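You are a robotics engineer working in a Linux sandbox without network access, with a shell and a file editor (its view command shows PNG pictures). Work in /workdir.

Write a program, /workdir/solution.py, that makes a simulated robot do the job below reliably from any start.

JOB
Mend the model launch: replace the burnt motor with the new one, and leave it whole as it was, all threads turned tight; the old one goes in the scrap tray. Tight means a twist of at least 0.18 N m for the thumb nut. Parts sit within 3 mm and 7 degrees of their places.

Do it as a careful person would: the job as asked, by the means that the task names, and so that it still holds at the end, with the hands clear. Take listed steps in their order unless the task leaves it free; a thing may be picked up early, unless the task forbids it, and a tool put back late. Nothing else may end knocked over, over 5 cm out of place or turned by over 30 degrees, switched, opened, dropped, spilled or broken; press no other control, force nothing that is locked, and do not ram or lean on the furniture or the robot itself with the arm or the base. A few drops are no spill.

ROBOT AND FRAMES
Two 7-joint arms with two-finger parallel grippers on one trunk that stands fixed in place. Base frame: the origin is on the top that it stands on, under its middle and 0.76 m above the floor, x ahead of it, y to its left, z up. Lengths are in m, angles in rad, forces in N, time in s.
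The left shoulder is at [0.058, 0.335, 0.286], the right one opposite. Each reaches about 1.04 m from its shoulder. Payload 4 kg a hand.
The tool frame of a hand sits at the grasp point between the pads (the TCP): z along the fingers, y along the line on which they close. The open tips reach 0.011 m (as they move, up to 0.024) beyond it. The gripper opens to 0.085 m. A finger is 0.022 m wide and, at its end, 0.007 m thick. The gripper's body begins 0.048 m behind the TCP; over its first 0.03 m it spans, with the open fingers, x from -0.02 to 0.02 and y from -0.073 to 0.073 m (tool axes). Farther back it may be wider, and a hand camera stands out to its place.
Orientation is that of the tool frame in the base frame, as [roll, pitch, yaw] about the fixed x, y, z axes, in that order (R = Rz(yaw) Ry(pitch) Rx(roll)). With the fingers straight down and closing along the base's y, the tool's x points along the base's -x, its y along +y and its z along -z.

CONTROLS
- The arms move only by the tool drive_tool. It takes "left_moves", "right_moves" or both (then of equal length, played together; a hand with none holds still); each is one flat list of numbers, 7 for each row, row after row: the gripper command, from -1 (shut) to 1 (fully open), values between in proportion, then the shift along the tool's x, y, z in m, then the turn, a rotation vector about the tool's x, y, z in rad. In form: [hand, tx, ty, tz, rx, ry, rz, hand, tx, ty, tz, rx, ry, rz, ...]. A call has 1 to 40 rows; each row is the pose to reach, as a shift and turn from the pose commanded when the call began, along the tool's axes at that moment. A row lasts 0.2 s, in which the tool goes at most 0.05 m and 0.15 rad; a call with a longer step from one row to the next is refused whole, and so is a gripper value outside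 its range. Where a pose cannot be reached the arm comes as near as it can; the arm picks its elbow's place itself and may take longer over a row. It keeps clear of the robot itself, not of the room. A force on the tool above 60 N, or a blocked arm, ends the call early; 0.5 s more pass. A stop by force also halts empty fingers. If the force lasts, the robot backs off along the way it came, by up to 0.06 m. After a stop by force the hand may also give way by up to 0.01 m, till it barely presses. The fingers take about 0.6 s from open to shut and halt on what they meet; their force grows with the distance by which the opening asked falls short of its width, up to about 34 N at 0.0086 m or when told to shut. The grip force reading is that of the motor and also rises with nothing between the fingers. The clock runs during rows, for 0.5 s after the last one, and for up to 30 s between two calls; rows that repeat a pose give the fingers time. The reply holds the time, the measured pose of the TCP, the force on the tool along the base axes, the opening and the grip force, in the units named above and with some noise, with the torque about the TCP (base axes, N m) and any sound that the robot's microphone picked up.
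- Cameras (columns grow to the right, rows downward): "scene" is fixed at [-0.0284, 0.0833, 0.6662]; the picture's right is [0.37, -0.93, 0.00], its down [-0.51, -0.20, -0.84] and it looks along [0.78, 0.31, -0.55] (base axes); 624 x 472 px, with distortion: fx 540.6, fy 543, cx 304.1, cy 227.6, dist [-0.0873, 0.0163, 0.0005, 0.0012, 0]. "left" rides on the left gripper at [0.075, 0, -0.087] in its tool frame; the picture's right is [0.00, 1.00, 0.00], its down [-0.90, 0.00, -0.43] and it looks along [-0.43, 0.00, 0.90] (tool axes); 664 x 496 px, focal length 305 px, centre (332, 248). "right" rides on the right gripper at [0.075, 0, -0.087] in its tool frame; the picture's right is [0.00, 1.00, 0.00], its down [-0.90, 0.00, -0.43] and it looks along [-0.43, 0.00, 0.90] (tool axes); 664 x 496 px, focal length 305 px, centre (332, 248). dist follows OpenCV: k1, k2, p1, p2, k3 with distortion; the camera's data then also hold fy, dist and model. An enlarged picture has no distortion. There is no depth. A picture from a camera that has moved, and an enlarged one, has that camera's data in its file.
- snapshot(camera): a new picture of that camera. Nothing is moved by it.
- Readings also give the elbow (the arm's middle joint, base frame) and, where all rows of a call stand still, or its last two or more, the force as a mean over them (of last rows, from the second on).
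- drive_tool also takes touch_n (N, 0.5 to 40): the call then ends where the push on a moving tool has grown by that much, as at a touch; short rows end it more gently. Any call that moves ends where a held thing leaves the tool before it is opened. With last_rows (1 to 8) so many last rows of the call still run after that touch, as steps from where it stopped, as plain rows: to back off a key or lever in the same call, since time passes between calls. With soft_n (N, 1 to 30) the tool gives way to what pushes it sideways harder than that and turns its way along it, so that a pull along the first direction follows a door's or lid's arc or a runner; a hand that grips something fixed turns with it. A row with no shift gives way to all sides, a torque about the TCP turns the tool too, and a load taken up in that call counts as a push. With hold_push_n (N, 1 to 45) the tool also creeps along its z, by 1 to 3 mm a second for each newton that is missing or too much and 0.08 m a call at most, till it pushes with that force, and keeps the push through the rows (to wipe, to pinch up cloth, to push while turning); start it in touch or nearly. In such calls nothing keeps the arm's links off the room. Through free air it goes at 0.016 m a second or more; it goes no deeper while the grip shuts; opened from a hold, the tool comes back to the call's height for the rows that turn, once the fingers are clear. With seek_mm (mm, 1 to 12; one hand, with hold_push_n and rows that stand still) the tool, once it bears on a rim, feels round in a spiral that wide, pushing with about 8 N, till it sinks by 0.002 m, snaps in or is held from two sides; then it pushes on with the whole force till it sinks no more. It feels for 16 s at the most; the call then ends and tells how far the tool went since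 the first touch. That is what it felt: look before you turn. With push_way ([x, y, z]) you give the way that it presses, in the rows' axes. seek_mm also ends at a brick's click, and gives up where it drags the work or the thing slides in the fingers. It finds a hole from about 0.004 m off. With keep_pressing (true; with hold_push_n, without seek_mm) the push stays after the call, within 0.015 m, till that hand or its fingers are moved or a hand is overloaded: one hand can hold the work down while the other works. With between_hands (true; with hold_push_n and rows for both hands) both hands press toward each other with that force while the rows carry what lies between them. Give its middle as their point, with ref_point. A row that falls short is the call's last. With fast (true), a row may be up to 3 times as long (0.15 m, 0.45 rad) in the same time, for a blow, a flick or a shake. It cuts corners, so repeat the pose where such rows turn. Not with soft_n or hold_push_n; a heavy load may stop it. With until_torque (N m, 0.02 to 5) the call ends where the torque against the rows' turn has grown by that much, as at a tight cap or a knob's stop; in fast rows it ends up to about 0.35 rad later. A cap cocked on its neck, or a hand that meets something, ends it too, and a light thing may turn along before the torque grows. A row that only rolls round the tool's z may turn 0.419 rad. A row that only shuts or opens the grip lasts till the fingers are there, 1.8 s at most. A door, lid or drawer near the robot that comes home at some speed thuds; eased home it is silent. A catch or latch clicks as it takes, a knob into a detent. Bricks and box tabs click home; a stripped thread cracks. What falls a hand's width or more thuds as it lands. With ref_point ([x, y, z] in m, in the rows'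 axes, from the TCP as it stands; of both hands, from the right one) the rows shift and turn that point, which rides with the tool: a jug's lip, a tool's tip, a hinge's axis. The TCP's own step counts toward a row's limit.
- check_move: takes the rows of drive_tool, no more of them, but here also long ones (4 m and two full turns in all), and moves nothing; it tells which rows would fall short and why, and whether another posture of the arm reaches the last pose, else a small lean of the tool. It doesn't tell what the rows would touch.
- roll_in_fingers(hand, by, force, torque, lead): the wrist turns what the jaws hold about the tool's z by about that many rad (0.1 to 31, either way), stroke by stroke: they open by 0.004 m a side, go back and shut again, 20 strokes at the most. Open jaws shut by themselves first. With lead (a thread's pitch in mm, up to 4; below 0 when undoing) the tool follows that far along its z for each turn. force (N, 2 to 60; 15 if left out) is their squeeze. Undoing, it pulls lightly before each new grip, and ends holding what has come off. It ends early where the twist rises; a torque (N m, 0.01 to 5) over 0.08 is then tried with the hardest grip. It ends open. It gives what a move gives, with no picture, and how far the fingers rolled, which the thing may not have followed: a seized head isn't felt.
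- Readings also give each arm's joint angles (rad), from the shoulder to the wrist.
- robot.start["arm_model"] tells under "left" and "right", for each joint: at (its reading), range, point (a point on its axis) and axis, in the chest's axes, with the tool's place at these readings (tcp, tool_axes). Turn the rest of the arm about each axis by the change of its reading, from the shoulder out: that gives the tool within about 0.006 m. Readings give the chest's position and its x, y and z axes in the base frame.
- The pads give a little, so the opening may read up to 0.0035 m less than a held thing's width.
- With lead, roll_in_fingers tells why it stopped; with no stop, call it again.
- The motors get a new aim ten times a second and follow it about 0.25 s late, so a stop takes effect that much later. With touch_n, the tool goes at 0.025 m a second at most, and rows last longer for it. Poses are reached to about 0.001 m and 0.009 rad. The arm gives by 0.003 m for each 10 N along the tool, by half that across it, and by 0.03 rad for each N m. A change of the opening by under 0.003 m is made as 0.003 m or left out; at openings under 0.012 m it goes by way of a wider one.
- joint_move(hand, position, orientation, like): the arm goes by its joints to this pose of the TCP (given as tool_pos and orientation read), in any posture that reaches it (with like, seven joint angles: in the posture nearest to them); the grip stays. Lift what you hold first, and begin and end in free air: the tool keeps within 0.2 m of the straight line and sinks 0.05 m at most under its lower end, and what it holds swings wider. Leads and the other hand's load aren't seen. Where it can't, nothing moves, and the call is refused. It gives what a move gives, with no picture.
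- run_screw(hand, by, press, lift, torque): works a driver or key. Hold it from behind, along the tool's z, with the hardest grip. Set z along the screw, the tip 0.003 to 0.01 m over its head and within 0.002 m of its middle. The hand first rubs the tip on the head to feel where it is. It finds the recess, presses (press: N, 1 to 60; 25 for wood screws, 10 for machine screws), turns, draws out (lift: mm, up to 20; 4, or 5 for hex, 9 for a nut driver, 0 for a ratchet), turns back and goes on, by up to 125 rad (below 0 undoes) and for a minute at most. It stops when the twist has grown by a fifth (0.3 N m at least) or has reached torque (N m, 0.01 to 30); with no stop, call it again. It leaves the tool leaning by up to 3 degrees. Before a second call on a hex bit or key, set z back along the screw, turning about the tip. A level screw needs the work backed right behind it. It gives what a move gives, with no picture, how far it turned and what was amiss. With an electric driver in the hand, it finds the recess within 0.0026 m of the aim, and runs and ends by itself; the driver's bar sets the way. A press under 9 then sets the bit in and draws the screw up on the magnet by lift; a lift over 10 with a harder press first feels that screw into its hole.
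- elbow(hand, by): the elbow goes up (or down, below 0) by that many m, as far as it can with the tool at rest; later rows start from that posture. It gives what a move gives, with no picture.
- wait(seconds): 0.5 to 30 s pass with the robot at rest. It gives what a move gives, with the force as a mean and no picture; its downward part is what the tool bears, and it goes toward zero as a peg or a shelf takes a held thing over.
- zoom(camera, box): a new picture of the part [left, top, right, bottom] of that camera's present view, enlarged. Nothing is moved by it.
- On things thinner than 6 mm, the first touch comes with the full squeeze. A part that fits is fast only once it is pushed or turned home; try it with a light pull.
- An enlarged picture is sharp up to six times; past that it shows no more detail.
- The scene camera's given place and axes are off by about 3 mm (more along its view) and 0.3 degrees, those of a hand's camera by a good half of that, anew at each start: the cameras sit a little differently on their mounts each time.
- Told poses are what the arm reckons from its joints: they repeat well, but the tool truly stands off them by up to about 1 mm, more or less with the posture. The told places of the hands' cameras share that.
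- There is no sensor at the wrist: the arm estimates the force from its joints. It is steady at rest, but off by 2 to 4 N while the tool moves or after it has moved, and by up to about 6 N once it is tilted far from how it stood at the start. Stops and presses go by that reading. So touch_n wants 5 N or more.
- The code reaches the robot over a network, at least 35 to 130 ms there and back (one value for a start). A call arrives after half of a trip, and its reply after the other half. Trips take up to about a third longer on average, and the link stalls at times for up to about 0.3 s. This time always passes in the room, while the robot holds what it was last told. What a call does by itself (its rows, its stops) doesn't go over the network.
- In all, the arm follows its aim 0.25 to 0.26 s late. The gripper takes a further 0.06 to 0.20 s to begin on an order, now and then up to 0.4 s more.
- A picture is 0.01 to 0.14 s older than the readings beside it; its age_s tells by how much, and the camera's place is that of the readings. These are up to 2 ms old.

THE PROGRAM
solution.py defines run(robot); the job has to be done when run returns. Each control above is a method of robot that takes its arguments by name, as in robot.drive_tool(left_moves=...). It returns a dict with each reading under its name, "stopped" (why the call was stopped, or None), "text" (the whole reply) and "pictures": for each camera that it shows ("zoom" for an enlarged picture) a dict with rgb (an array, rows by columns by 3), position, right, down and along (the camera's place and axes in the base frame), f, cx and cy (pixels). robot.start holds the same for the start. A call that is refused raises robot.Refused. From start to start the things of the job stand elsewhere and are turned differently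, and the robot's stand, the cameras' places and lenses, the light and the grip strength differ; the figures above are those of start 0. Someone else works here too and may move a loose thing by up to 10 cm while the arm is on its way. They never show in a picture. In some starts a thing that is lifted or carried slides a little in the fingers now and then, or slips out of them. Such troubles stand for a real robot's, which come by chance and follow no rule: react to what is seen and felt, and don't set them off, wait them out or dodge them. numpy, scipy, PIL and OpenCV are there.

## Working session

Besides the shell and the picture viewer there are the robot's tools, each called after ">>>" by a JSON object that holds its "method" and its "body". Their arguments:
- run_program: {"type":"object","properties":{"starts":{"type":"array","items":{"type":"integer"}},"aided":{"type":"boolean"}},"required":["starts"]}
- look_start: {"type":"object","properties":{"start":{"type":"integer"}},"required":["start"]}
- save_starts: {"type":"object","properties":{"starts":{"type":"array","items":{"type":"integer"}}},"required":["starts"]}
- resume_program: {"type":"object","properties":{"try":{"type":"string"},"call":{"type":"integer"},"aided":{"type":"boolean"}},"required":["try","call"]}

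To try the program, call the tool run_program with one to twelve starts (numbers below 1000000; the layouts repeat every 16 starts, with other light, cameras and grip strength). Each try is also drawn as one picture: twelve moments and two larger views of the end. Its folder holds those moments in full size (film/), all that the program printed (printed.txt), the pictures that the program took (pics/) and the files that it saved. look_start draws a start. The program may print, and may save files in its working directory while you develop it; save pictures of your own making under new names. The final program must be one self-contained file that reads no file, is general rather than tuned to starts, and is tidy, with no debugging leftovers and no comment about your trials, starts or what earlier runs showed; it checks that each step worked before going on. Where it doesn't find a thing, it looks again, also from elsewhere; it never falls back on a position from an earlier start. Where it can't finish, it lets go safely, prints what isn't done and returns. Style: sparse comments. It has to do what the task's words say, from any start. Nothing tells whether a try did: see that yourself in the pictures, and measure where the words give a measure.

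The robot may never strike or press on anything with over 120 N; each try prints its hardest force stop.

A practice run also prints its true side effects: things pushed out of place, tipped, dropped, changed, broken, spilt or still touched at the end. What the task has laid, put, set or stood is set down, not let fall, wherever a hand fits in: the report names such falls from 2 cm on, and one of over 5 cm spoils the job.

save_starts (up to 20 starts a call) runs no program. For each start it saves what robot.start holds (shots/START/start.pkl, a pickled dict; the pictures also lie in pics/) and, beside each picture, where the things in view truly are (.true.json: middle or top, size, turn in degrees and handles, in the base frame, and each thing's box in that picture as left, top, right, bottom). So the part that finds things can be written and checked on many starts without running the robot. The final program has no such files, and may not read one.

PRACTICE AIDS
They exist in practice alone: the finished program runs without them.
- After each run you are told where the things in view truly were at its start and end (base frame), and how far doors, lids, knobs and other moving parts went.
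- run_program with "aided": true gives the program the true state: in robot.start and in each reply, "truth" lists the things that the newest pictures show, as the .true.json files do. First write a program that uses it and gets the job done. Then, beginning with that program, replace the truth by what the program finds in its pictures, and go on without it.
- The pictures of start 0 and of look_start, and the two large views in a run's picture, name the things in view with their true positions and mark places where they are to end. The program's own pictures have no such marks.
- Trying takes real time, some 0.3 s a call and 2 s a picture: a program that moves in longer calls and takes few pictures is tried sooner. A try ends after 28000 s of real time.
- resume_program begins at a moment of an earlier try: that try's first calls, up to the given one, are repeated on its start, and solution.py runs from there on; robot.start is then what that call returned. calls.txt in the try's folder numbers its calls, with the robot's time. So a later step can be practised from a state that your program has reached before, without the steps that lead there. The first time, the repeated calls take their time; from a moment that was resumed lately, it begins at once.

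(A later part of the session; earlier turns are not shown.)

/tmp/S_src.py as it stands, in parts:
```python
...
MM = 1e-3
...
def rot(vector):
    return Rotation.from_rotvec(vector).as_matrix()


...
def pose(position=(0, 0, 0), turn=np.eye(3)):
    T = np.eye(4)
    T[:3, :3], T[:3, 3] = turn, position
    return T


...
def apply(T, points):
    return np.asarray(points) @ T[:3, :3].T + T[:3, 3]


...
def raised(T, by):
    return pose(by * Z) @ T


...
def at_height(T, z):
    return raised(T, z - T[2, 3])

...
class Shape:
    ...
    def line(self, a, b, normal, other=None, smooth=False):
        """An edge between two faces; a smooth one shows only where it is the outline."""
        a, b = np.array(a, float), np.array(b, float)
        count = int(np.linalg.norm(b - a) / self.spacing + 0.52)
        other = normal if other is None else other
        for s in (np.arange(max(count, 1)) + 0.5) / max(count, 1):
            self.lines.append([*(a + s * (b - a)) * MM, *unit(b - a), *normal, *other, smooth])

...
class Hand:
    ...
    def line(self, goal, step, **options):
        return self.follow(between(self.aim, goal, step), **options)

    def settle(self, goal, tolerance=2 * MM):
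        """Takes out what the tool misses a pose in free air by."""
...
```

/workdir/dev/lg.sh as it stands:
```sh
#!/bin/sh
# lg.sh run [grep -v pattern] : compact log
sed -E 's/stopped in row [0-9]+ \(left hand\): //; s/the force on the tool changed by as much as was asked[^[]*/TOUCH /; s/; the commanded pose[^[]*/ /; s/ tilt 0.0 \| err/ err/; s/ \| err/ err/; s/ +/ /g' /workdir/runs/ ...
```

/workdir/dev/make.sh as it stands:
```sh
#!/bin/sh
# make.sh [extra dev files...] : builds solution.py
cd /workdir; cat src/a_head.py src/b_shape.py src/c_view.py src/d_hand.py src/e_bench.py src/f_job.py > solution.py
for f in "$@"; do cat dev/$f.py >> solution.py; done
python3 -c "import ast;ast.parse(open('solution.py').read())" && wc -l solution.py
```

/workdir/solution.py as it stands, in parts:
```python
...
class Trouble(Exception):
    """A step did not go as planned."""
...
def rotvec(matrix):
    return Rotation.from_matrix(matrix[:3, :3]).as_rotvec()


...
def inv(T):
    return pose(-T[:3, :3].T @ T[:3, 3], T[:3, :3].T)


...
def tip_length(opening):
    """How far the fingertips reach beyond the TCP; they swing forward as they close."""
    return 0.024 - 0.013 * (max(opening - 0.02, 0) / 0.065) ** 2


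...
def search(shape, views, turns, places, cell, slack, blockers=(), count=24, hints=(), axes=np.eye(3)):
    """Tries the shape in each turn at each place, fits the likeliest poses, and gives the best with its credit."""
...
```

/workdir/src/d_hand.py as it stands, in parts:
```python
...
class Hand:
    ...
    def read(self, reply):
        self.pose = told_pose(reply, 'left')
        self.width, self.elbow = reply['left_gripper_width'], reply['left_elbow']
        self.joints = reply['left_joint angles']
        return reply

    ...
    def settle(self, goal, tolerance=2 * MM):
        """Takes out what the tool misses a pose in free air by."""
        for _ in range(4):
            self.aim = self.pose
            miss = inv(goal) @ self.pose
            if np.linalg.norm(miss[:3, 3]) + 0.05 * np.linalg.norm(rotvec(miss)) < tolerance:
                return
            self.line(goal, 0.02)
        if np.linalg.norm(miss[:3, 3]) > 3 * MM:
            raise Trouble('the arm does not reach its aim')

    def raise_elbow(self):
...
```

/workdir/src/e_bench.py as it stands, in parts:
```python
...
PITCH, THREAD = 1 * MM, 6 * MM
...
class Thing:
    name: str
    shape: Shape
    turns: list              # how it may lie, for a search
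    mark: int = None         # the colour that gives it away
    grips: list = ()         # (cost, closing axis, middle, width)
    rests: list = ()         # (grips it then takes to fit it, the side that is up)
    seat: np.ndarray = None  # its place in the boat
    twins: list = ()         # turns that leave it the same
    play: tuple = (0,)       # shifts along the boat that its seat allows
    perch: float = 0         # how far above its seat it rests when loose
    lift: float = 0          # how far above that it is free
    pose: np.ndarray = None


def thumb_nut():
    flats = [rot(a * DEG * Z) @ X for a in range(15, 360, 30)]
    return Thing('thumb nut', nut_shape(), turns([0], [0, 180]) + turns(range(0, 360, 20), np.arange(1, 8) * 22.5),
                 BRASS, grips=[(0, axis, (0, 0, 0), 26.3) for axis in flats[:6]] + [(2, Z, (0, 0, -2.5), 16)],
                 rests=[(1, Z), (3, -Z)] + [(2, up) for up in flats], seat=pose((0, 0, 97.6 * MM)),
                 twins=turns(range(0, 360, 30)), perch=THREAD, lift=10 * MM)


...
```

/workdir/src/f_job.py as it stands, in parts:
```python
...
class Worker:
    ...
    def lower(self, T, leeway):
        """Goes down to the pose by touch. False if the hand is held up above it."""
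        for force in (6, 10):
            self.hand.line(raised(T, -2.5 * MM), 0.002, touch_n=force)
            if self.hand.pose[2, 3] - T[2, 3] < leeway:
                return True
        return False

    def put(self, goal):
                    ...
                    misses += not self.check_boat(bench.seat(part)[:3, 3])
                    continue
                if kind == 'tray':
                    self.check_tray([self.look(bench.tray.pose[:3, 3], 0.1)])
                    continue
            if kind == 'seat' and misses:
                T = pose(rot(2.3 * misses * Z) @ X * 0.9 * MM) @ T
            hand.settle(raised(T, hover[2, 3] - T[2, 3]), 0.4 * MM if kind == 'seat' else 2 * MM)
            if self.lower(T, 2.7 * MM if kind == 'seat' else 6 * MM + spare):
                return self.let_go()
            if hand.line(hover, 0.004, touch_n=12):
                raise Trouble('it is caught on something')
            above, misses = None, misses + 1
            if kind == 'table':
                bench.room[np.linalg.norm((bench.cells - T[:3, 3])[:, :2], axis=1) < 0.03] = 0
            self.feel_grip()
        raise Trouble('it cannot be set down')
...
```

```bash
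cd /workdir && cat > dev/t_settle.py <<'E'


def run(robot):
    hand = Hand(robot); hand.opening = 0
    base = raised(hand.pose, 0.035)
    hand.line(base, 0.01)
    rng = np.random.default_rng(1)
    P = np.array([0, 0, 0.027])
    def miss(T): return apply(T, P) - apply(hand.pose, P)
    def s0(T):
        hand.settle(raised(T, 0.009), 0.4 * MM)
        hand.line(T, 0.002, touch_n=30)
    def s_none(T):
        hand.line(raised(T, 0.009), 0.02)
        hand.line(T, 0.002, touch_n=30)
    def pos_only(gain, tol):
        def f(T):
            H = raised(T, 0.009)
            hand.line(H, 0.02)
            for _ in range(7):
                m = miss(H)
                if np.hypot(*m[:2]) < tol * MM: break
                hand.line(pose(gain * m * [1, 1, 0]) @ hand.aim, 0.02)
            hand.line(raised(hand.aim, -0.009), 0.002, touch_n=30)
        return f
    def staged(gain):
        def f(T):
            hand.line(raised(T, 0.009), 0.02)
            for h in (0.006, 0.004, 0.002):
                m = miss(T)
                hand.line(at_height(pose(gain * m * [1, 1, 0]) @ hand.aim, T[2, 3] + h), 0.002)
            hand.line(raised(hand.aim, -0.002), 0.002, touch_n=30)
        return f
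    tests = dict(s0=s0, none=s_none, p1=pos_only(1, 0.4), p6=pos_only(0.6, 0.4), st7=staged(0.7))
    res = {k: [] for k in tests}
    for trial in range(16):
        T = pose(rng.uniform(-0.02, 0.02, 3) * [1, 1, 0]) @ base @ pose(turn=rot(rng.uniform(-0.3, 0.3) * Z + np.r_[rng.normal(0, 0.01, 2), 0]))
        for k, f in tests.items():
            away = pose(rng.uniform(-0.03, 0.03, 3) * [1, 1, 0] + 0.02 * Z) @ T
            hand.aim = hand.aim
            hand.line(away, 0.016)
            H = pose(rng.normal(0, 0.7 * MM, 3)) @ raised(T, 0.009) @ pose(turn=rot(rng.normal(0, 0.005, 3)))
            hand.line(H, 0.016)
            hand.aim = hand.pose
            f(T)
            res[k].append(miss(T) / MM)
    for k, v in res.items():
        v = np.array(v); d = np.hypot(v[:, 0], v[:, 1])
        print(k, 'rms', np.sqrt((d ** 2).mean()).round(2), 'max', d.max().round(2), 'mean', v.mean(0).round(2), np.sort(d).round(1))
E
dev/make.sh t_settle
```

```text
1755 solution.py
```

>>> {"method": "resume_program", "body": {"try": "043_start240", "call": 223, "aided": false}}

```text
start 240: the program crashed; ended at 440 s after 13 calls; force stops 0; side effects: ln nut is still touched; picture: runs/048_start240/film.png
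truly, at the start (base frame, m): launch hull middle [0.737, 0.475, 0.03], turned -17.0 degrees; new motor middle [0.61, 0.272, -0.008], turned -23.0 degrees; motor clamp middle [0.726, 0.478, 0.062], turned -17.0 degrees; thumb nut middle [0.721, 0.48, 0.075], turned -17.0 degrees; burnt motor middle [0.763, 0.467, 0.045], turned -17.0 degrees; scrap tray top [0.853, 0.286, -0.016], turned -4.0 degrees; launch leaflet middle [0.758, 0.703, 0.113], turned 0.0 degrees
truly, at the end (base frame, m): launch hull middle [0.737, 0.475, 0.03], turned -17.0 degrees; new motor middle [0.763, 0.468, 0.046], turned -17.0 degrees; motor clamp middle [0.726, 0.478, 0.062], turned -16.0 degrees; thumb nut middle [0.744, 0.508, 0.144], turned 148.0 degrees; burnt motor middle [0.861, 0.286, -0.004], turned -2.0 degrees; scrap tray top [0.853, 0.286, -0.016], turned -4.0 degrees; launch leaflet middle [0.758, 0.703, 0.113], turned 0.0 degrees; scrap tray middle [0.853, 0.286, -0.006], turned -4.0 degrees; green lead middle [0.994, 0.443, -0.018]; green plug middle [0.994, 0.626, -0.014], turned 0.0 degrees; green plug middle [0.994, 0.26, -0.014], turned -180.0 degrees; blue plug middle [1.107, 0.332, -0.014], turned 90.0 degrees
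Traceback (most recent call last):
  File "solution.py", line 1747, in run
    hand.line(away, 0.016)
    ~~~~~~~~~^^^^^^^^^^^^^
  File "solution.py", line 700, in line
    return self.follow(between(self.aim, goal, step), **options)
           ~~~~~~~~~~~^^^^^^^^^^^^^^^^^^^^^^^^^^^^^^^^^^^^^^^^^^
  File "solution.py", line 694, in follow
    if self.drive(steps, **options):
       ~~~~~~~~~~^^^^^^^^^^^^^^^^^^
  File "solution.py", line 684, in drive
    raise Trouble(stopped)
<run_path>.Trouble: the pose is out of reach
```

```bash
cd /workdir && sed -i 's/base = raised(hand.pose, 0.035)/hand.line(raised(hand.pose, 0.02), 0.01); base = pose((-0.02, -0.03, 0)) @ hand.pose/; s/rng.uniform(-0.02, 0.02, 3) \* \[1, 1, 0\]) @ base/rng.uniform(-0.015, 0.015, 3) * [1, 1, 0]) @ base/; s/away = pose(rng.uniform(-0.03, 0.03, 3) \* \[1, 1, 0\] + 0.02 \* Z) @ T/away = pose(np.r_[rng.uniform(-0.04, 0.01), rng.uniform(-0.05, -0.01), 0.012]) @ T/' dev/t_settle.py && dev/make.sh t_settle
```

```text
1755 solution.py
```

>>> {"method": "resume_program", "body": {"try": "043_start240", "call": 223, "aided": false}}

```text
start 240: the program crashed; ended at 711 s after 270 calls; force stops 0; side effects: none; picture: runs/049_start240/film.png
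truly, at the start (base frame, m): launch hull middle [0.737, 0.475, 0.03], turned -17.0 degrees; new motor middle [0.61, 0.272, -0.008], turned -23.0 degrees; motor clamp middle [0.726, 0.478, 0.062], turned -17.0 degrees; thumb nut middle [0.721, 0.48, 0.075], turned -17.0 degrees; burnt motor middle [0.763, 0.467, 0.045], turned -17.0 degrees; scrap tray top [0.853, 0.286, -0.016], turned -4.0 degrees; launch leaflet middle [0.758, 0.703, 0.113], turned 0.0 degrees
truly, at the end (base frame, m): launch hull middle [0.737, 0.475, 0.03], turned -17.0 degrees; new motor middle [0.763, 0.468, 0.046], turned -17.0 degrees; motor clamp middle [0.726, 0.478, 0.062], turned -16.0 degrees; thumb nut middle [0.693, 0.452, 0.039], turned -165.0 degrees; burnt motor middle [0.861, 0.286, -0.004], turned -2.0 degrees; scrap tray top [0.853, 0.286, -0.016], turned -4.0 degrees; scrap tray middle [0.853, 0.286, -0.006], turned -4.0 degrees; launch leaflet middle [0.758, 0.703, 0.113], turned 0.0 degrees; green lead middle [0.994, 0.443, -0.018]; green plug middle [0.994, 0.26, -0.014], turned -180.0 degrees; green plug middle [0.994, 0.626, -0.014], turned 0.0 degrees; blue plug middle [1.107, 0.332, -0.014], turned 90.0 degrees
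Traceback (most recent call last):
  File "solution.py", line 1751, in run
    f(T)
    ~^^^
  File "solution.py", line 1725, in f
    hand.line(H, 0.02)
    ~~~~~~~~~^^^^^^^^^
  File "solution.py", line 700, in line
    return self.follow(between(self.aim, goal, step), **options)
           ~~~~~~~~~~~^^^^^^^^^^^^^^^^^^^^^^^^^^^^^^^^^^^^^^^^^^
  File "solution.py", line 694, in follow
    if self.drive(steps, **options):
       ~~~~~~~~~~^^^^^^^^^^^^^^^^^^
  File "solution.py", line 682, in drive
    raise Dropped('the part slipped out of the fingers')
<run_path>.Dropped: the part slipped out of the fingers
```

```bash
cd /workdir && sed -i 's/hand.line(raised(hand.pose, 0.02), 0.01); base/hand.line(raised(hand.pose, 0.006), 0.01); base/; s/range(16)/range(20)/' dev/t_settle.py && dev/make.sh t_settle
```

```text
1755 solution.py
```

>>> {"method": "resume_program", "body": {"try": "043_start240", "call": 17, "aided": false}}

```text
start 240: the program ran to its end; ended at 708 s after 637 calls; force stops 0; side effects: none; picture: runs/050_start240/film.png
truly, at the start (base frame, m): launch hull middle [0.737, 0.475, 0.03], turned -17.0 degrees; new motor middle [0.61, 0.272, -0.008], turned -23.0 degrees; motor clamp middle [0.726, 0.478, 0.062], turned -17.0 degrees; thumb nut middle [0.721, 0.48, 0.075], turned -17.0 degrees; burnt motor middle [0.763, 0.467, 0.045], turned -17.0 degrees; scrap tray top [0.853, 0.286, -0.016], turned -4.0 degrees; launch leaflet middle [0.758, 0.703, 0.113], turned 0.0 degrees
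truly, at the end (base frame, m): launch hull middle [0.737, 0.475, 0.03], turned -17.0 degrees; new motor middle [0.61, 0.272, -0.008], turned -23.0 degrees; motor clamp middle [0.726, 0.478, 0.062], turned -17.0 degrees; thumb nut middle [0.721, 0.48, 0.075], turned -17.0 degrees; burnt motor middle [0.763, 0.467, 0.045], turned -17.0 degrees; scrap tray top [0.853, 0.286, -0.016], turned -4.0 degrees; launch leaflet middle [0.758, 0.703, 0.113], turned 0.0 degrees; scrap tray middle [0.853, 0.286, -0.006], turned -4.0 degrees; green lead middle [0.994, 0.443, -0.018]; green plug middle [0.994, 0.626, -0.014], turned 0.0 degrees; green plug middle [0.994, 0.26, -0.014], turned -180.0 degrees; blue plug middle [1.107, 0.332, -0.014], turned 90.0 degrees
s0 rms 0.61 max 1.21 mean [ 0.24 -0.24  0.16] [0.1 0.2 0.2 0.3 0.3 0.3 0.3 0.4 0.4 0.5 0.5 0.5 0.6 0.6 0.7 0.8 0.9 0.9
 1.1 1.2]
none rms 0.59 max 1.04 mean [-0.15 -0.04 -0.03] [0.1 0.2 0.3 0.3 0.4 0.4 0.4 0.5 0.5 0.5 0.5 0.5 0.6 0.6 0.6 0.7 0.7 0.8
 0.9 1. ]
p1 rms 0.61 max 1.14 mean [-0.08 -0.16 -0.  ] [0.1 0.2 0.2 0.2 0.2 0.3 0.3 0.3 0.5 0.6 0.6 0.6 0.7 0.8 0.8 0.8 0.8 0.8
 0.9 1.1]
p6 rms 0.38 max 0.69 mean [ 0.01 -0.02  0.06] [0.  0.1 0.2 0.2 0.2 0.2 0.2 0.2 0.2 0.2 0.3 0.3 0.3 0.3 0.4 0.5 0.6 0.6
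 0.7 0.7]
st7 rms 0.5 max 0.89 mean [ 0.08  0.07 -0.01] [0.  0.1 0.2 0.2 0.3 0.3 0.3 0.3 0.3 0.3 0.4 0.5 0.5 0.6 0.6 0.6 0.7 0.8
 0.9 0.9]
```

```bash
cd /workdir && python - <<'E'
def sub(path, old, new, count=1):
    s = open(path).read()
    assert s.count(old) == count, (path, old, s.count(old))
    open(path, 'w').write(s.replace(old, new))
sub('src/d_hand.py', '''        """Takes out what the tool misses a pose in free air by."""
        for _ in range(4):
            self.aim = self.pose
            miss = inv(goal) @ self.pose
            if np.linalg.norm(miss[:3, 3]) + 0.05 * np.linalg.norm(rotvec(miss)) < tolerance:
                return
            self.line(goal, 0.02)
        if np.linalg.norm(miss[:3, 3]) > 3 * MM:
            raise Trouble('the arm does not reach its aim')
''', '''        """Takes out what the fingertips miss a pose in free air by; the last bit in part steps, as the joints jump."""
        tips = tip_length(self.width) * Z
        for _ in range(9):
            error = inv(goal) @ self.pose
            miss = apply(error, tips) - tips
            close = np.linalg.norm(miss) < 2 * MM + tolerance and np.linalg.norm(rotvec(error)) < 0.012 + 8 * tolerance
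            self.aim = goal @ pose(miss) if close else self.pose
            if close and np.linalg.norm(miss * [1, 1, 0.4]) < tolerance:
                return
            self.line(goal @ pose(0.4 * miss) if close else goal, 0.02)
        if np.linalg.norm((goal - self.pose)[:3, 3]) > 3 * MM:
            raise Trouble('the arm does not reach its aim')
''')
sub('src/f_job.py', "if self.lower(T, 2.7 * MM if kind == 'seat' else 6 * MM + spare):", "if self.lower(T, (1.5 if misses < 2 else 2.5) * MM if kind == 'seat' else 6 * MM + spare):")
E
dev/make.sh; awk 'length>120' solution.py; python - <<'E'
import glob, re, collections, numpy as np
st = collections.defaultdict(list)
for f in sorted(glob.glob('/workdir/runs/0[34]*_start*/log.txt')):
    cur=None
    for l in open(f):
        m = re.search(r'bring (.*) -> (\w+) =', l)
        if m: cur = m.groups()
        m = re.search(r'lower -> (\w+) aim \(\S+ \S+ (\S+)\).*off \((\S+) (\S+) (\S+)\)', l)
        if m and cur[1]=='seat' and float(m.group(2))>50: st[cur[0]].append(float(m.group(5)))
for k,v in st.items(): print(k, np.sort(v))
E
```

```text
1709 solution.py
new motor [0.4 0.7 0.8 0.8 0.8 0.8 0.8 0.8 0.9 0.9 1.  1.2 1.2 1.2 1.2 1.3 1.3 1.3
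 1.4 1.4 1.4 1.4 1.4 1.4 1.5 1.5 1.5 1.6 1.6 1.8 2.1]
motor clamp [-1.4 -0.5 -0.5 -0.5 -0.4 -0.4 -0.1 -0.1 -0.1 -0.1  0.   0.   0.   0.1
  0.1  0.1  0.1  0.2  0.3  0.3  0.3  0.4  0.4  0.4  0.4  0.5  0.5  0.6
  0.7  0.7  0.7  0.8]
thumb nut [-0.6 -0.4 -0.4 -0.4 -0.4 -0.2 -0.2 -0.2 -0.2 -0.1 -0.1 -0.1 -0.1 -0.1
 -0.1 -0.1 -0.1 -0.  -0.  -0.  -0.  -0.   0.2  0.2  0.3  0.3  0.4  1.4
  1.4  1.4  1.5  2.   3.5]
```

```bash
cd /workdir && python - <<'E'
def sub(path, old, new, count=1):
    s = open(path).read()
    assert s.count(old) == count, (path, old, s.count(old))
    open(path, 'w').write(s.replace(old, new))
sub('src/f_job.py', "if self.lower(T, (1.5 if misses < 2 else 2.5) * MM if kind == 'seat' else 6 * MM + spare):", "if self.lower(T, part.short + (misses > 1) * MM if kind == 'seat' else 6 * MM + spare):")
sub('src/e_bench.py', """    lift: float = 0          # how far above that it is free
""", """    lift: float = 0          # how far above that it is free
    short: float = 2.7 * MM  # how far short of its rest it may stop and still be in
""")
sub('src/e_bench.py', "perch=THREAD, lift=10 * MM)", "perch=THREAD, lift=10 * MM, short=1.5 * MM)")
E
dev/make.sh; awk 'length>120' solution.py; dev/make.sh hooks
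```

```text
1710 solution.py
1792 solution.py
```

>>> {"method": "run_program", "body": {"starts": [240,226,221,222,223,228,230,231,233,234,235,236], "aided": true}}

```text
start 240: the program ran to its end; ended at 615 s after 300 calls; force stops 0; side effects: none; picture: runs/051_start240/film.png
truly, at the start (base frame, m): launch hull middle [0.737, 0.475, 0.03], turned -17.0 degrees; new motor middle [0.61, 0.272, -0.008], turned -23.0 degrees; motor clamp middle [0.726, 0.478, 0.062], turned -17.0 degrees; thumb nut middle [0.721, 0.48, 0.075], turned -17.0 degrees; burnt motor middle [0.763, 0.467, 0.045], turned -17.0 degrees; scrap tray top [0.853, 0.286, -0.016], turned -4.0 degrees; launch leaflet middle [0.758, 0.703, 0.113], turned 0.0 degrees
truly, at the end (base frame, m): launch hull middle [0.737, 0.475, 0.03], turned -17.0 degrees; new motor middle [0.763, 0.468, 0.045], turned -17.0 degrees; motor clamp middle [0.726, 0.479, 0.062], turned -16.0 degrees; thumb nut middle [0.721, 0.48, 0.075], turned 87.0 degrees; burnt motor middle [0.861, 0.286, -0.004], turned -2.0 degrees; scrap tray top [0.853, 0.286, -0.016], turned -4.0 degrees; launch leaflet middle [0.758, 0.703, 0.113], turned 0.0 degrees
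motor clamp: it is not where it was / The launch is mended.

start 226: the program ran to its end; ended at 652 s after 293 calls; force stops 0; side effects: none; picture: runs/051_start226/film.png
truly, at the start (base frame, m): launch hull middle [0.751, 0.453, 0.03], turned 2.0 degrees; new motor middle [0.628, 0.283, -0.008], turned 114.0 degrees; motor clamp middle [0.74, 0.453, 0.062], turned 2.0 degrees; thumb nut middle [0.735, 0.452, 0.075], turned 2.0 degrees; burnt motor middle [0.779, 0.454, 0.045], turned 2.0 degrees; scrap tray top [0.891, 0.29, -0.016], turned -27.0 degrees; launch leaflet middle [0.744, 0.724, 0.113], turned 8.0 degrees
truly, at the end (base frame, m): launch hull middle [0.751, 0.453, 0.03], turned 2.0 degrees; new motor middle [0.779, 0.454, 0.045], turned 1.0 degrees; motor clamp middle [0.74, 0.453, 0.062], turned 2.0 degrees; thumb nut middle [0.735, 0.452, 0.075], turned 95.0 degrees; burnt motor middle [0.899, 0.29, -0.004], turned 2.0 degrees; scrap tray top [0.891, 0.29, -0.016], turned -27.0 degrees; launch leaflet middle [0.744, 0.724, 0.113], turned 8.0 degrees
The launch is mended.

start 221: the program ran to its end; ended at 623 s after 294 calls; force stops 0; side effects: none; picture: runs/051_start221/film.png
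truly, at the start (base frame, m): launch hull middle [0.744, 0.46, 0.03], turned 6.0 degrees; new motor middle [0.597, 0.303, -0.008], turned 7.0 degrees; motor clamp middle [0.734, 0.459, 0.062], turned 6.0 degrees; thumb nut middle [0.729, 0.458, 0.075], turned 6.0 degrees; burnt motor middle [0.772, 0.463, 0.045], turned 6.0 degrees; scrap tray top [0.743, 0.293, -0.016], turned -81.0 degrees
truly, at the end (base frame, m): launch hull middle [0.742, 0.462, 0.03], turned 6.0 degrees; new motor middle [0.77, 0.465, 0.045], turned 6.0 degrees; motor clamp middle [0.731, 0.461, 0.062], turned 6.0 degrees; thumb nut middle [0.726, 0.46, 0.075], turned 112.0 degrees; burnt motor middle [0.751, 0.292, -0.004], turned -8.0 degrees; scrap tray top [0.743, 0.293, -0.016], turned -81.0 degrees
thumb nut: the fingers are empty / The launch is mended.

start 222: the program ran to its end; ended at 583 s after 265 calls; force stops 0; side effects: none; picture: runs/051_start222/film.png
truly, at the start (base frame, m): launch hull middle [0.73, 0.502, 0.03], turned -5.0 degrees; new motor middle [0.569, 0.276, -0.008], turned -27.0 degrees; motor clamp middle [0.719, 0.503, 0.062], turned -5.0 degrees; thumb nut middle [0.714, 0.503, 0.075], turned -5.0 degrees; burnt motor middle [0.758, 0.5, 0.045], turned -5.0 degrees; scrap tray top [0.897, 0.333, -0.016], turned -155.0 degrees; launch leaflet middle [0.742, 0.728, 0.113], turned 2.0 degrees
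truly, at the end (base frame, m): launch hull middle [0.73, 0.502, 0.03], turned -5.0 degrees; new motor middle [0.758, 0.499, 0.045], turned -5.0 degrees; motor clamp middle [0.72, 0.503, 0.062], turned -5.0 degrees; thumb nut middle [0.714, 0.503, 0.075], turned -56.0 degrees; burnt motor middle [0.905, 0.333, -0.004], turned -5.0 degrees; scrap tray top [0.897, 0.333, -0.016], turned -155.0 degrees; launch leaflet middle [0.742, 0.728, 0.113], turned 2.0 degrees
The launch is mended.

start 223: the program ran to its end; ended at 596 s after 287 calls; force stops 0; side effects: none; picture: runs/051_start223/film.png
truly, at the start (base frame, m): launch hull middle [0.728, 0.471, 0.03], turned -12.0 degrees; new motor middle [0.728, 0.288, -0.008], turned -103.0 degrees; motor clamp middle [0.717, 0.473, 0.062], turned -12.0 degrees; thumb nut middle [0.712, 0.475, 0.075], turned -12.0 degrees; burnt motor middle [0.755, 0.465, 0.045], turned -12.0 degrees; scrap tray top [0.594, 0.287, -0.016], turned 162.0 degrees; scrap tray middle [0.594, 0.287, -0.006], turned 162.0 degrees; launch leaflet middle [0.749, 0.732, 0.113], turned 1.0 degrees
truly, at the end (base frame, m): launch hull middle [0.728, 0.471, 0.03], turned -12.0 degrees; new motor middle [0.754, 0.466, 0.045], turned -12.0 degrees; motor clamp middle [0.717, 0.473, 0.062], turned -12.0 degrees; thumb nut middle [0.712, 0.475, 0.075], turned 60.0 degrees; burnt motor middle [0.601, 0.286, -0.004], turned -12.0 degrees; scrap tray top [0.594, 0.287, -0.016], turned 162.0 degrees; scrap tray middle [0.594, 0.287, -0.006], turned 162.0 degrees; launch leaflet middle [0.749, 0.732, 0.113], turned 1.0 degrees
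The launch is mended.

start 228: the program ran to its end; ended at 590 s after 282 calls; force stops 0; side effects: none; picture: runs/051_start228/film.png
truly, at the start (base frame, m): launch hull middle [0.74, 0.482, 0.03], turned -2.0 degrees; new motor middle [0.615, 0.357, -0.008], turned 112.0 degrees; motor clamp middle [0.729, 0.482, 0.062], turned -2.0 degrees; thumb nut middle [0.724, 0.482, 0.075], turned -2.0 degrees; burnt motor middle [0.768, 0.481, 0.045], turned -2.0 degrees; scrap tray top [0.761, 0.315, -0.016], turned -63.0 degrees; launch leaflet middle [0.735, 0.736, 0.113], turned -1.0 degrees
truly, at the end (base frame, m): launch hull middle [0.74, 0.482, 0.03], turned -2.0 degrees; new motor middle [0.768, 0.481, 0.045], turned -1.0 degrees; motor clamp middle [0.729, 0.482, 0.062], turned -1.0 degrees; thumb nut middle [0.724, 0.482, 0.075], turned -23.0 degrees; burnt motor middle [0.768, 0.315, -0.004], turned -1.0 degrees; scrap tray top [0.761, 0.315, -0.016], turned -63.0 degrees; launch leaflet middle [0.735, 0.736, 0.113], turned -1.0 degrees
The launch is mended.

start 230: the program ran to its end; ended at 563 s after 275 calls; force stops 0; side effects: none; picture: runs/051_start230/film.png
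truly, at the start (base frame, m): launch hull middle [0.699, 0.459, 0.03], turned 15.0 degrees; new motor middle [0.612, 0.268, -0.008], turned -159.0 degrees; motor clamp middle [0.688, 0.456, 0.062], turned 15.0 degrees; thumb nut middle [0.683, 0.454, 0.075], turned 15.0 degrees; burnt motor middle [0.725, 0.466, 0.045], turned 15.0 degrees; scrap tray top [0.754, 0.28, -0.016], turned -5.0 degrees
truly, at the end (base frame, m): launch hull middle [0.699, 0.459, 0.03], turned 15.0 degrees; new motor middle [0.726, 0.466, 0.045], turned 15.0 degrees; motor clamp middle [0.688, 0.456, 0.062], turned 15.0 degrees; thumb nut middle [0.683, 0.455, 0.075], turned 88.0 degrees; burnt motor middle [0.762, 0.28, -0.004], turned 0.0 degrees; scrap tray top [0.754, 0.28, -0.016], turned -5.0 degrees
The launch is mended.

start 231: the program ran to its end; ended at 573 s after 276 calls; force stops 0; side effects: none; picture: runs/051_start231/film.png
truly, at the start (base frame, m): launch hull middle [0.736, 0.496, 0.03], turned 3.0 degrees; new motor middle [0.624, 0.276, -0.008], turned -105.0 degrees; motor clamp middle [0.725, 0.495, 0.062], turned 3.0 degrees; thumb nut middle [0.72, 0.495, 0.075], turned 3.0 degrees; burnt motor middle [0.763, 0.498, 0.045], turned 3.0 degrees; scrap tray top [0.799, 0.318, -0.016], turned 141.0 degrees; launch leaflet middle [0.754, 0.755, 0.113], turned -1.0 degrees
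truly, at the end (base frame, m): launch hull middle [0.736, 0.496, 0.03], turned 3.0 degrees; new motor middle [0.764, 0.498, 0.045], turned 3.0 degrees; motor clamp middle [0.726, 0.495, 0.062], turned 3.0 degrees; thumb nut middle [0.72, 0.495, 0.075], turned -13.0 degrees; burnt motor middle [0.806, 0.318, -0.004], turned 4.0 degrees; scrap tray top [0.799, 0.318, -0.016], turned 141.0 degrees; launch leaflet middle [0.754, 0.755, 0.113], turned -1.0 degrees
The launch is mended.

start 233: the program ran to its end; ended at 586 s after 273 calls; force stops 0; side effects: none; picture: runs/051_start233/film.png
truly, at the start (base frame, m): launch hull middle [0.735, 0.463, 0.03], turned -5.0 degrees; new motor middle [0.68, 0.294, -0.008], turned -90.0 degrees; motor clamp middle [0.724, 0.464, 0.062], turned -5.0 degrees; thumb nut middle [0.719, 0.464, 0.075], turned -5.0 degrees; burnt motor middle [0.763, 0.46, 0.045], turned -5.0 degrees; scrap tray top [0.858, 0.263, -0.016], turned -3.0 degrees
truly, at the end (base frame, m): launch hull middle [0.734, 0.464, 0.03], turned -6.0 degrees; new motor middle [0.763, 0.461, 0.045], turned -6.0 degrees; motor clamp middle [0.724, 0.464, 0.062], turned -6.0 degrees; thumb nut middle [0.719, 0.465, 0.075], turned -174.0 degrees; burnt motor middle [0.866, 0.262, -0.004], turned -5.0 degrees; scrap tray top [0.858, 0.263, -0.016], turned -3.0 degrees
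The launch is mended.

start 234: the program ran to its end; ended at 607 s after 301 calls; force stops 0; side effects: none; picture: runs/051_start234/film.png
truly, at the start (base frame, m): launch hull middle [0.726, 0.518, 0.03], turned -21.0 degrees; new motor middle [0.646, 0.312, -0.008], turned 132.0 degrees; motor clamp middle [0.716, 0.522, 0.062], turned -21.0 degrees; thumb nut middle [0.711, 0.524, 0.075], turned -21.0 degrees; burnt motor middle [0.752, 0.509, 0.045], turned -21.0 degrees; scrap tray top [0.831, 0.326, -0.016], turned 9.0 degrees
truly, at the end (base frame, m): launch hull middle [0.726, 0.518, 0.03], turned -21.0 degrees; new motor middle [0.752, 0.509, 0.045], turned -20.0 degrees; motor clamp middle [0.717, 0.523, 0.062], turned -20.0 degrees; thumb nut middle [0.711, 0.524, 0.075], turned -64.0 degrees; burnt motor middle [0.839, 0.326, -0.004], turned -5.0 degrees; scrap tray top [0.831, 0.326, -0.016], turned 9.0 degrees
The launch is mended.

start 235: the program ran to its end; ended at 595 s after 277 calls; force stops 0; side effects: none; picture: runs/051_start235/film.png
truly, at the start (base frame, m): launch hull middle [0.727, 0.498, 0.03], turned 6.0 degrees; new motor middle [0.861, 0.338, -0.008], turned 107.0 degrees; motor clamp middle [0.716, 0.497, 0.062], turned 6.0 degrees; thumb nut middle [0.711, 0.496, 0.075], turned 6.0 degrees; burnt motor middle [0.755, 0.501, 0.045], turned 6.0 degrees; scrap tray top [0.598, 0.275, -0.016], turned -14.0 degrees; scrap tray middle [0.598, 0.275, -0.006], turned -14.0 degrees
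truly, at the end (base frame, m): launch hull middle [0.728, 0.498, 0.03], turned 6.0 degrees; new motor middle [0.755, 0.501, 0.045], turned 6.0 degrees; motor clamp middle [0.717, 0.497, 0.062], turned 7.0 degrees; thumb nut middle [0.712, 0.496, 0.075], turned 142.0 degrees; burnt motor middle [0.605, 0.275, -0.004], turned -8.0 degrees; scrap tray top [0.598, 0.275, -0.016], turned -14.0 degrees; scrap tray middle [0.598, 0.275, -0.006], turned -14.0 degrees
The launch is mended.

start 236: the program ran to its end; ended at 580 s after 274 calls; force stops 0; side effects: none; picture: runs/051_start236/film.png
truly, at the start (base frame, m): launch hull middle [0.71, 0.462, 0.03], turned -4.0 degrees; new motor middle [0.608, 0.34, -0.008], turned -119.0 degrees; motor clamp middle [0.699, 0.462, 0.062], turned -4.0 degrees; thumb nut middle [0.694, 0.463, 0.075], turned -4.0 degrees; burnt motor middle [0.738, 0.46, 0.045], turned -4.0 degrees; scrap tray top [0.895, 0.293, -0.016], turned 37.0 degrees; launch leaflet middle [0.736, 0.737, 0.113], turned 2.0 degrees
truly, at the end (base frame, m): launch hull middle [0.711, 0.462, 0.03], turned -4.0 degrees; new motor middle [0.738, 0.46, 0.045], turned -4.0 degrees; motor clamp middle [0.7, 0.463, 0.062], turned -4.0 degrees; thumb nut middle [0.695, 0.463, 0.075], turned 4.0 degrees; burnt motor middle [0.904, 0.293, -0.004], turned -4.0 degrees; scrap tray top [0.895, 0.293, -0.016], turned 37.0 degrees; launch leaflet middle [0.736, 0.737, 0.113], turned 2.0 degrees
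The launch is mended.
```

```bash
cd /workdir && python - <<'E'
import glob, re, collections, numpy as np
for pat in ('0[34]*', '051'):
    st = collections.defaultdict(list)
    for f in sorted(glob.glob(f'/workdir/runs/{pat}_start*/log.txt')):
        cur=None
        for l in open(f):
            m = re.search(r'bring (.*) -> (\w+) =', l)
            if m: cur = m.groups()
            m = re.search(r'lower -> (\w+) aim \(\S+ \S+ (\S+)\).*off \((\S+) (\S+) (\S+)\)', l)
            if m and cur[1]=='seat' and float(m.group(2))>50: st[cur[0]].append([float(m.group(i)) for i in (3,4,5)] + [m.group(1)=='True'])
    for k,v in st.items():
        v=np.array(v); d=np.hypot(v[:,0],v[:,1])
        print(pat, k, len(v), 'xy rms', np.sqrt((d**2).mean()).round(2), 'max', d.max().round(2), 'fail', (v[:,3]==0).sum(), np.sort(v[:,2]) if pat=='051' else '')
E
dev/lg.sh 051_start221 170 | grep -B14 -A8 "fingers are empty" | head -50; n=$(grep -B3 "fingers are empty" runs/051_start221/log.txt | grep -o "#[0-9]*" | head -1 | tr -d '#'); awk -v n=$n '$1>=n-8 && $1<=n+4' runs/051_start221/readings.txt | cut -c1-130
```

```text
0[34]* new motor 31 xy rms 0.79 max 1.41 fail 0 
0[34]* motor clamp 32 xy rms 0.49 max 0.94 fail 0 
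0[34]* thumb nut 33 xy rms 0.48 max 0.81 fail 1 
051 new motor 12 xy rms 0.53 max 0.8 fail 0 [0.  0.5 0.6 1.  1.  1.1 1.1 1.1 1.2 1.2 1.4 1.4]
051 motor clamp 12 xy rms 0.43 max 0.63 fail 0 [-0.8 -0.4 -0.1  0.   0.2  0.2  0.3  0.4  0.5  0.5  0.8  0.9]
051 thumb nut 13 xy rms 0.86 max 2.25 fail 1 [-0.5 -0.4 -0.4 -0.3 -0.3 -0.2 -0.2 -0.1 -0.1 -0.   0.1  1.4  8.1]
 346.8 #175 spot -> 1.02 at (732.2 459.3 61.5) yaw 6.5 tilt 0.1 err (-1.8 0.3 -0.5) tyaw 7.0 ttilt 0 
 346.8 #175 bring thumb nut -> seat ========
 346.8 #175 locate thumb nut
 353.7 #179 spot -> 1.01 at (647.2 258.8 -10.4) yaw 39.8 err (-1.8 -0.2 -0.9) tyaw 129.0 ttilt 0 
 353.7 #179 pick thumb nut (647.2 258.8 6.5) lean 0 wrist [50. 2.] width 26 open 35 gap 4.4
 362.7 #184 close_on -> width 27.3 grip (-0.1 0.0 17.1) credit 0.84 
 364.1 #185 put seat
 364.1 #186 feel_grip -> True grip (-0.5 -0.0 26.5) at (646.7 259.3 -4.7) yaw 39.5 tilt 0.3 err (-1.3 0.3 -0.2) tyaw 129.0 ttilt 0 
 369.8 #188 feel_grip -> True grip (-0.4 -0.0 26.4) at (726.0 459.0 97.5) yaw 66.3 tilt 0.2 err (-1.0 0.0 -1.0) tyaw 156.0 ttilt 0 
 369.8 #189 track_boat -> True n1 0.79 at (727.0 458.6 -20.7) yaw 6.5 err (-1.4 0.4 -0.7) tyaw 6.0 ttilt 0 
 374.5 #193 STOP drive_tool TOUCH [0.7297, 0.457, 0.1178] [1.7, -0.1, 5.9] [-0.288, 1.107, -0.346, 0.661, 0.304, 1.401, -0.305] 
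 376.3 #194 STOP drive_tool TOUCH [0.7294, 0.4575, 0.1174] [2.1, 0.5, 0.6] [-0.284, 1.108, -0.337, 0.656, 0.302, 1.407, -0.311] 
 376.3 #194 lower -> False aim (727.5 458.7 109.3) lean 0 wrist [79. 12.] off (1.9 -1.2 8.1) 
 377.2 #196 feel_grip -> False grip (-0.4 -0.0 26.4) at (725.4 459.3 96.1) yaw 66.6 tilt 0.7 err (-0.6 -1.7 11.6) tyaw 176.0 ttilt 21 
thumb nut: the fingers are empty
 377.2 #196 recover Dropped('the fingers are empty')
 379.9 #198 locate thumb nut
 389.2 #205 track_boat -> True n3 0.74 at (727.0 458.4 -20.7) yaw 6.5 err (-1.4 0.1 -0.7) tyaw 6.0 ttilt 0 
 389.2 #205 spot -> 0.82 at (724.4 461.6 83.6) yaw 83.2 tilt 20.9 err (-1.1 -0.1 -0.8) tyaw 176.0 ttilt 21 
 389.2 #205 pick thumb nut (720.5 466.2 99.3) lean 21 wrist [59. 9.] width 26 open 35 gap 4.4
 400.4 #208 track_boat -> True n1 0.78 at (726.8 458.0 -21.1) yaw 6.7 err (-1.6 -0.2 -1.1) tyaw 6.0 ttilt 0 
 405.5 #211 close_on -> width 26.8 grip (-0.3 0.0 17.5) credit 0.78 
 406.8 #212 put seat
 406.8 #213 feel_grip -> True grip (-0.3 -0.1 17.5) at (720.7 465.1 97.3) yaw 82.3 tilt 20.7 err (-1.8 -0.6 -1.0) tyaw 176.0 ttilt 21 
187 369.8 drive_tool [0.7265, 0.4593, 0.1239] [3.138, 0.005, 0.384] F[-0.5, -0.1, 0.4] T[-0.02, -0.09, 0.02] w0.0268 g32.1 q[-0.29
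190 371.0 drive_tool [0.7278, 0.4582, 0.1229] [3.138, 0.005, 0.384] F[-0.3, 0.4, 0.1] T[-0.02, -0.05, 0.02] w0.0268 g32.8 q[-0.288
191 371.7 drive_tool [0.7277, 0.4585, 0.1228] [3.138, 0.005, 0.384] F[-0.3, 0.4, 0.0] T[-0.01, -0.04, 0.03] w0.0268 g32.2 q[-0.288
192 372.4 drive_tool [0.7277, 0.4585, 0.1225] [3.138, 0.005, 0.384] F[-0.3, 0.4, 0.0] T[-0.02, -0.05, 0.02] w0.0268 g32.7 q[-0.288
193 374.5 drive_tool [0.7297, 0.457, 0.1178] [3.133, -0.002, 0.384] F[1.7, -0.1, 5.9] T[-0.26, -0.14, 0.05] w0.0 g26.5 q[-0.288, 1
194 376.3 drive_tool [0.7294, 0.4575, 0.1174] [3.138, 0.0, 0.389] F[2.1, 0.5, 0.6] T[-0.05, 0.24, 0.02] w0.0 g26.9 q[-0.284, 1.108
195 377.2 drive_tool [0.7261, 0.4592, 0.1225] [-3.131, 0.005, 0.389] F[2.5, -0.2, 0.3] T[0.02, 0.32, 0.02] w0.0 g25.9 q[-0.279, 1.
197 378.4 drive_tool [0.7261, 0.4592, 0.1222] [-3.131, 0.007, 0.389] F[2.5, -0.3, 0.4] T[0.03, 0.32, 0.03] w0.0099 g0.0 q[-0.279, 
198 379.9 drive_tool [0.7267, 0.4591, 0.1575] [-3.131, 0.007, 0.391] F[0.6, 0.1, -1.1] T[0.03, 0.11, 0.07] w0.0099 g0.1 q[-0.269, 
```

```bash
cd /workdir && python - <<'E'
import re, glob
for f in sorted(glob.glob('/workdir/runs/051_start*/log.txt')) + ['/workdir/runs/%s/log.txt' % r for r in ('041_start225','032_start176','032_start191','031_start172')]:
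    L=open(f).read().split('\n'); cur=None
    for i,l in enumerate(L):
        m = re.search(r'bring (.*) -> (\w+) =', l)
        if m: cur = m.groups()
        m = re.search(r'lower -> (\w+) aim \(\S+ \S+ (\S+)\).*off \((\S+) (\S+) (\S+)\)', l)
        if m and cur == ('thumb nut','seat') and float(m.group(2))>50:
            n=int(re.search(r'#(\d+)',l).group(1))
            R={int(r.split()[0]):r for r in open(f.replace('log.txt','readings.txt'))}
            fg = next((x for x in L[i::-1] if 'feel_grip' in x), '')
            z=lambda k: re.search(r'\[\S+ \S+ (\S+)\]',R[k]).group(1)
            F=lambda k: re.search(r'F\[\S+ \S+ (\S+)\]',R[k]).group(1)
            W=lambda k: re.search(r' w(\S+)',R[k]).group(1)
            print(f.split('/')[3], 'off', m.groups()[2:], 'touch' if 'STOP' in L[i-1] else 'no stop', 'z', z(n-1), z(n), z(n+1), 'Fz', F(n-1), F(n), F(n+1), 'w', W(n-1), W(n), re.search(r'grip (\(.*?\))', fg).group(1))
E
```

```text
051_start221 off ('1.9', '-1.2', '8.1') touch z 0.1178 0.1174 0.1225 Fz 5.9 0.6 0.3 w 0.0 0.0 (-0.4 -0.0 26.4)
051_start221 off ('0.2', '-0.4', '-0.4') touch z 0.1137 0.1001 0.1001 Fz 0.0 0.7 0.9 w 0.0268 0.0268 (-0.2 -0.1 17.4)
051_start222 off ('-0.5', '0.0', '-0.1') touch z 0.1112 0.0979 0.0979 Fz 0.0 1.4 0.2 w 0.0252 0.0252 (0.7 0.0 15.2)
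051_start223 off ('-0.5', '-0.3', '-0.2') no stop z 0.1121 0.0991 0.0991 Fz -1.3 2.2 -0.4 w 0.026 0.0256 (0.1 0.0 16.1)Traceback (most recent call last):
  File "<stdin>", line 15, in <module>
  File "<stdin>", line 12, in <lambda>
KeyError: 223
```

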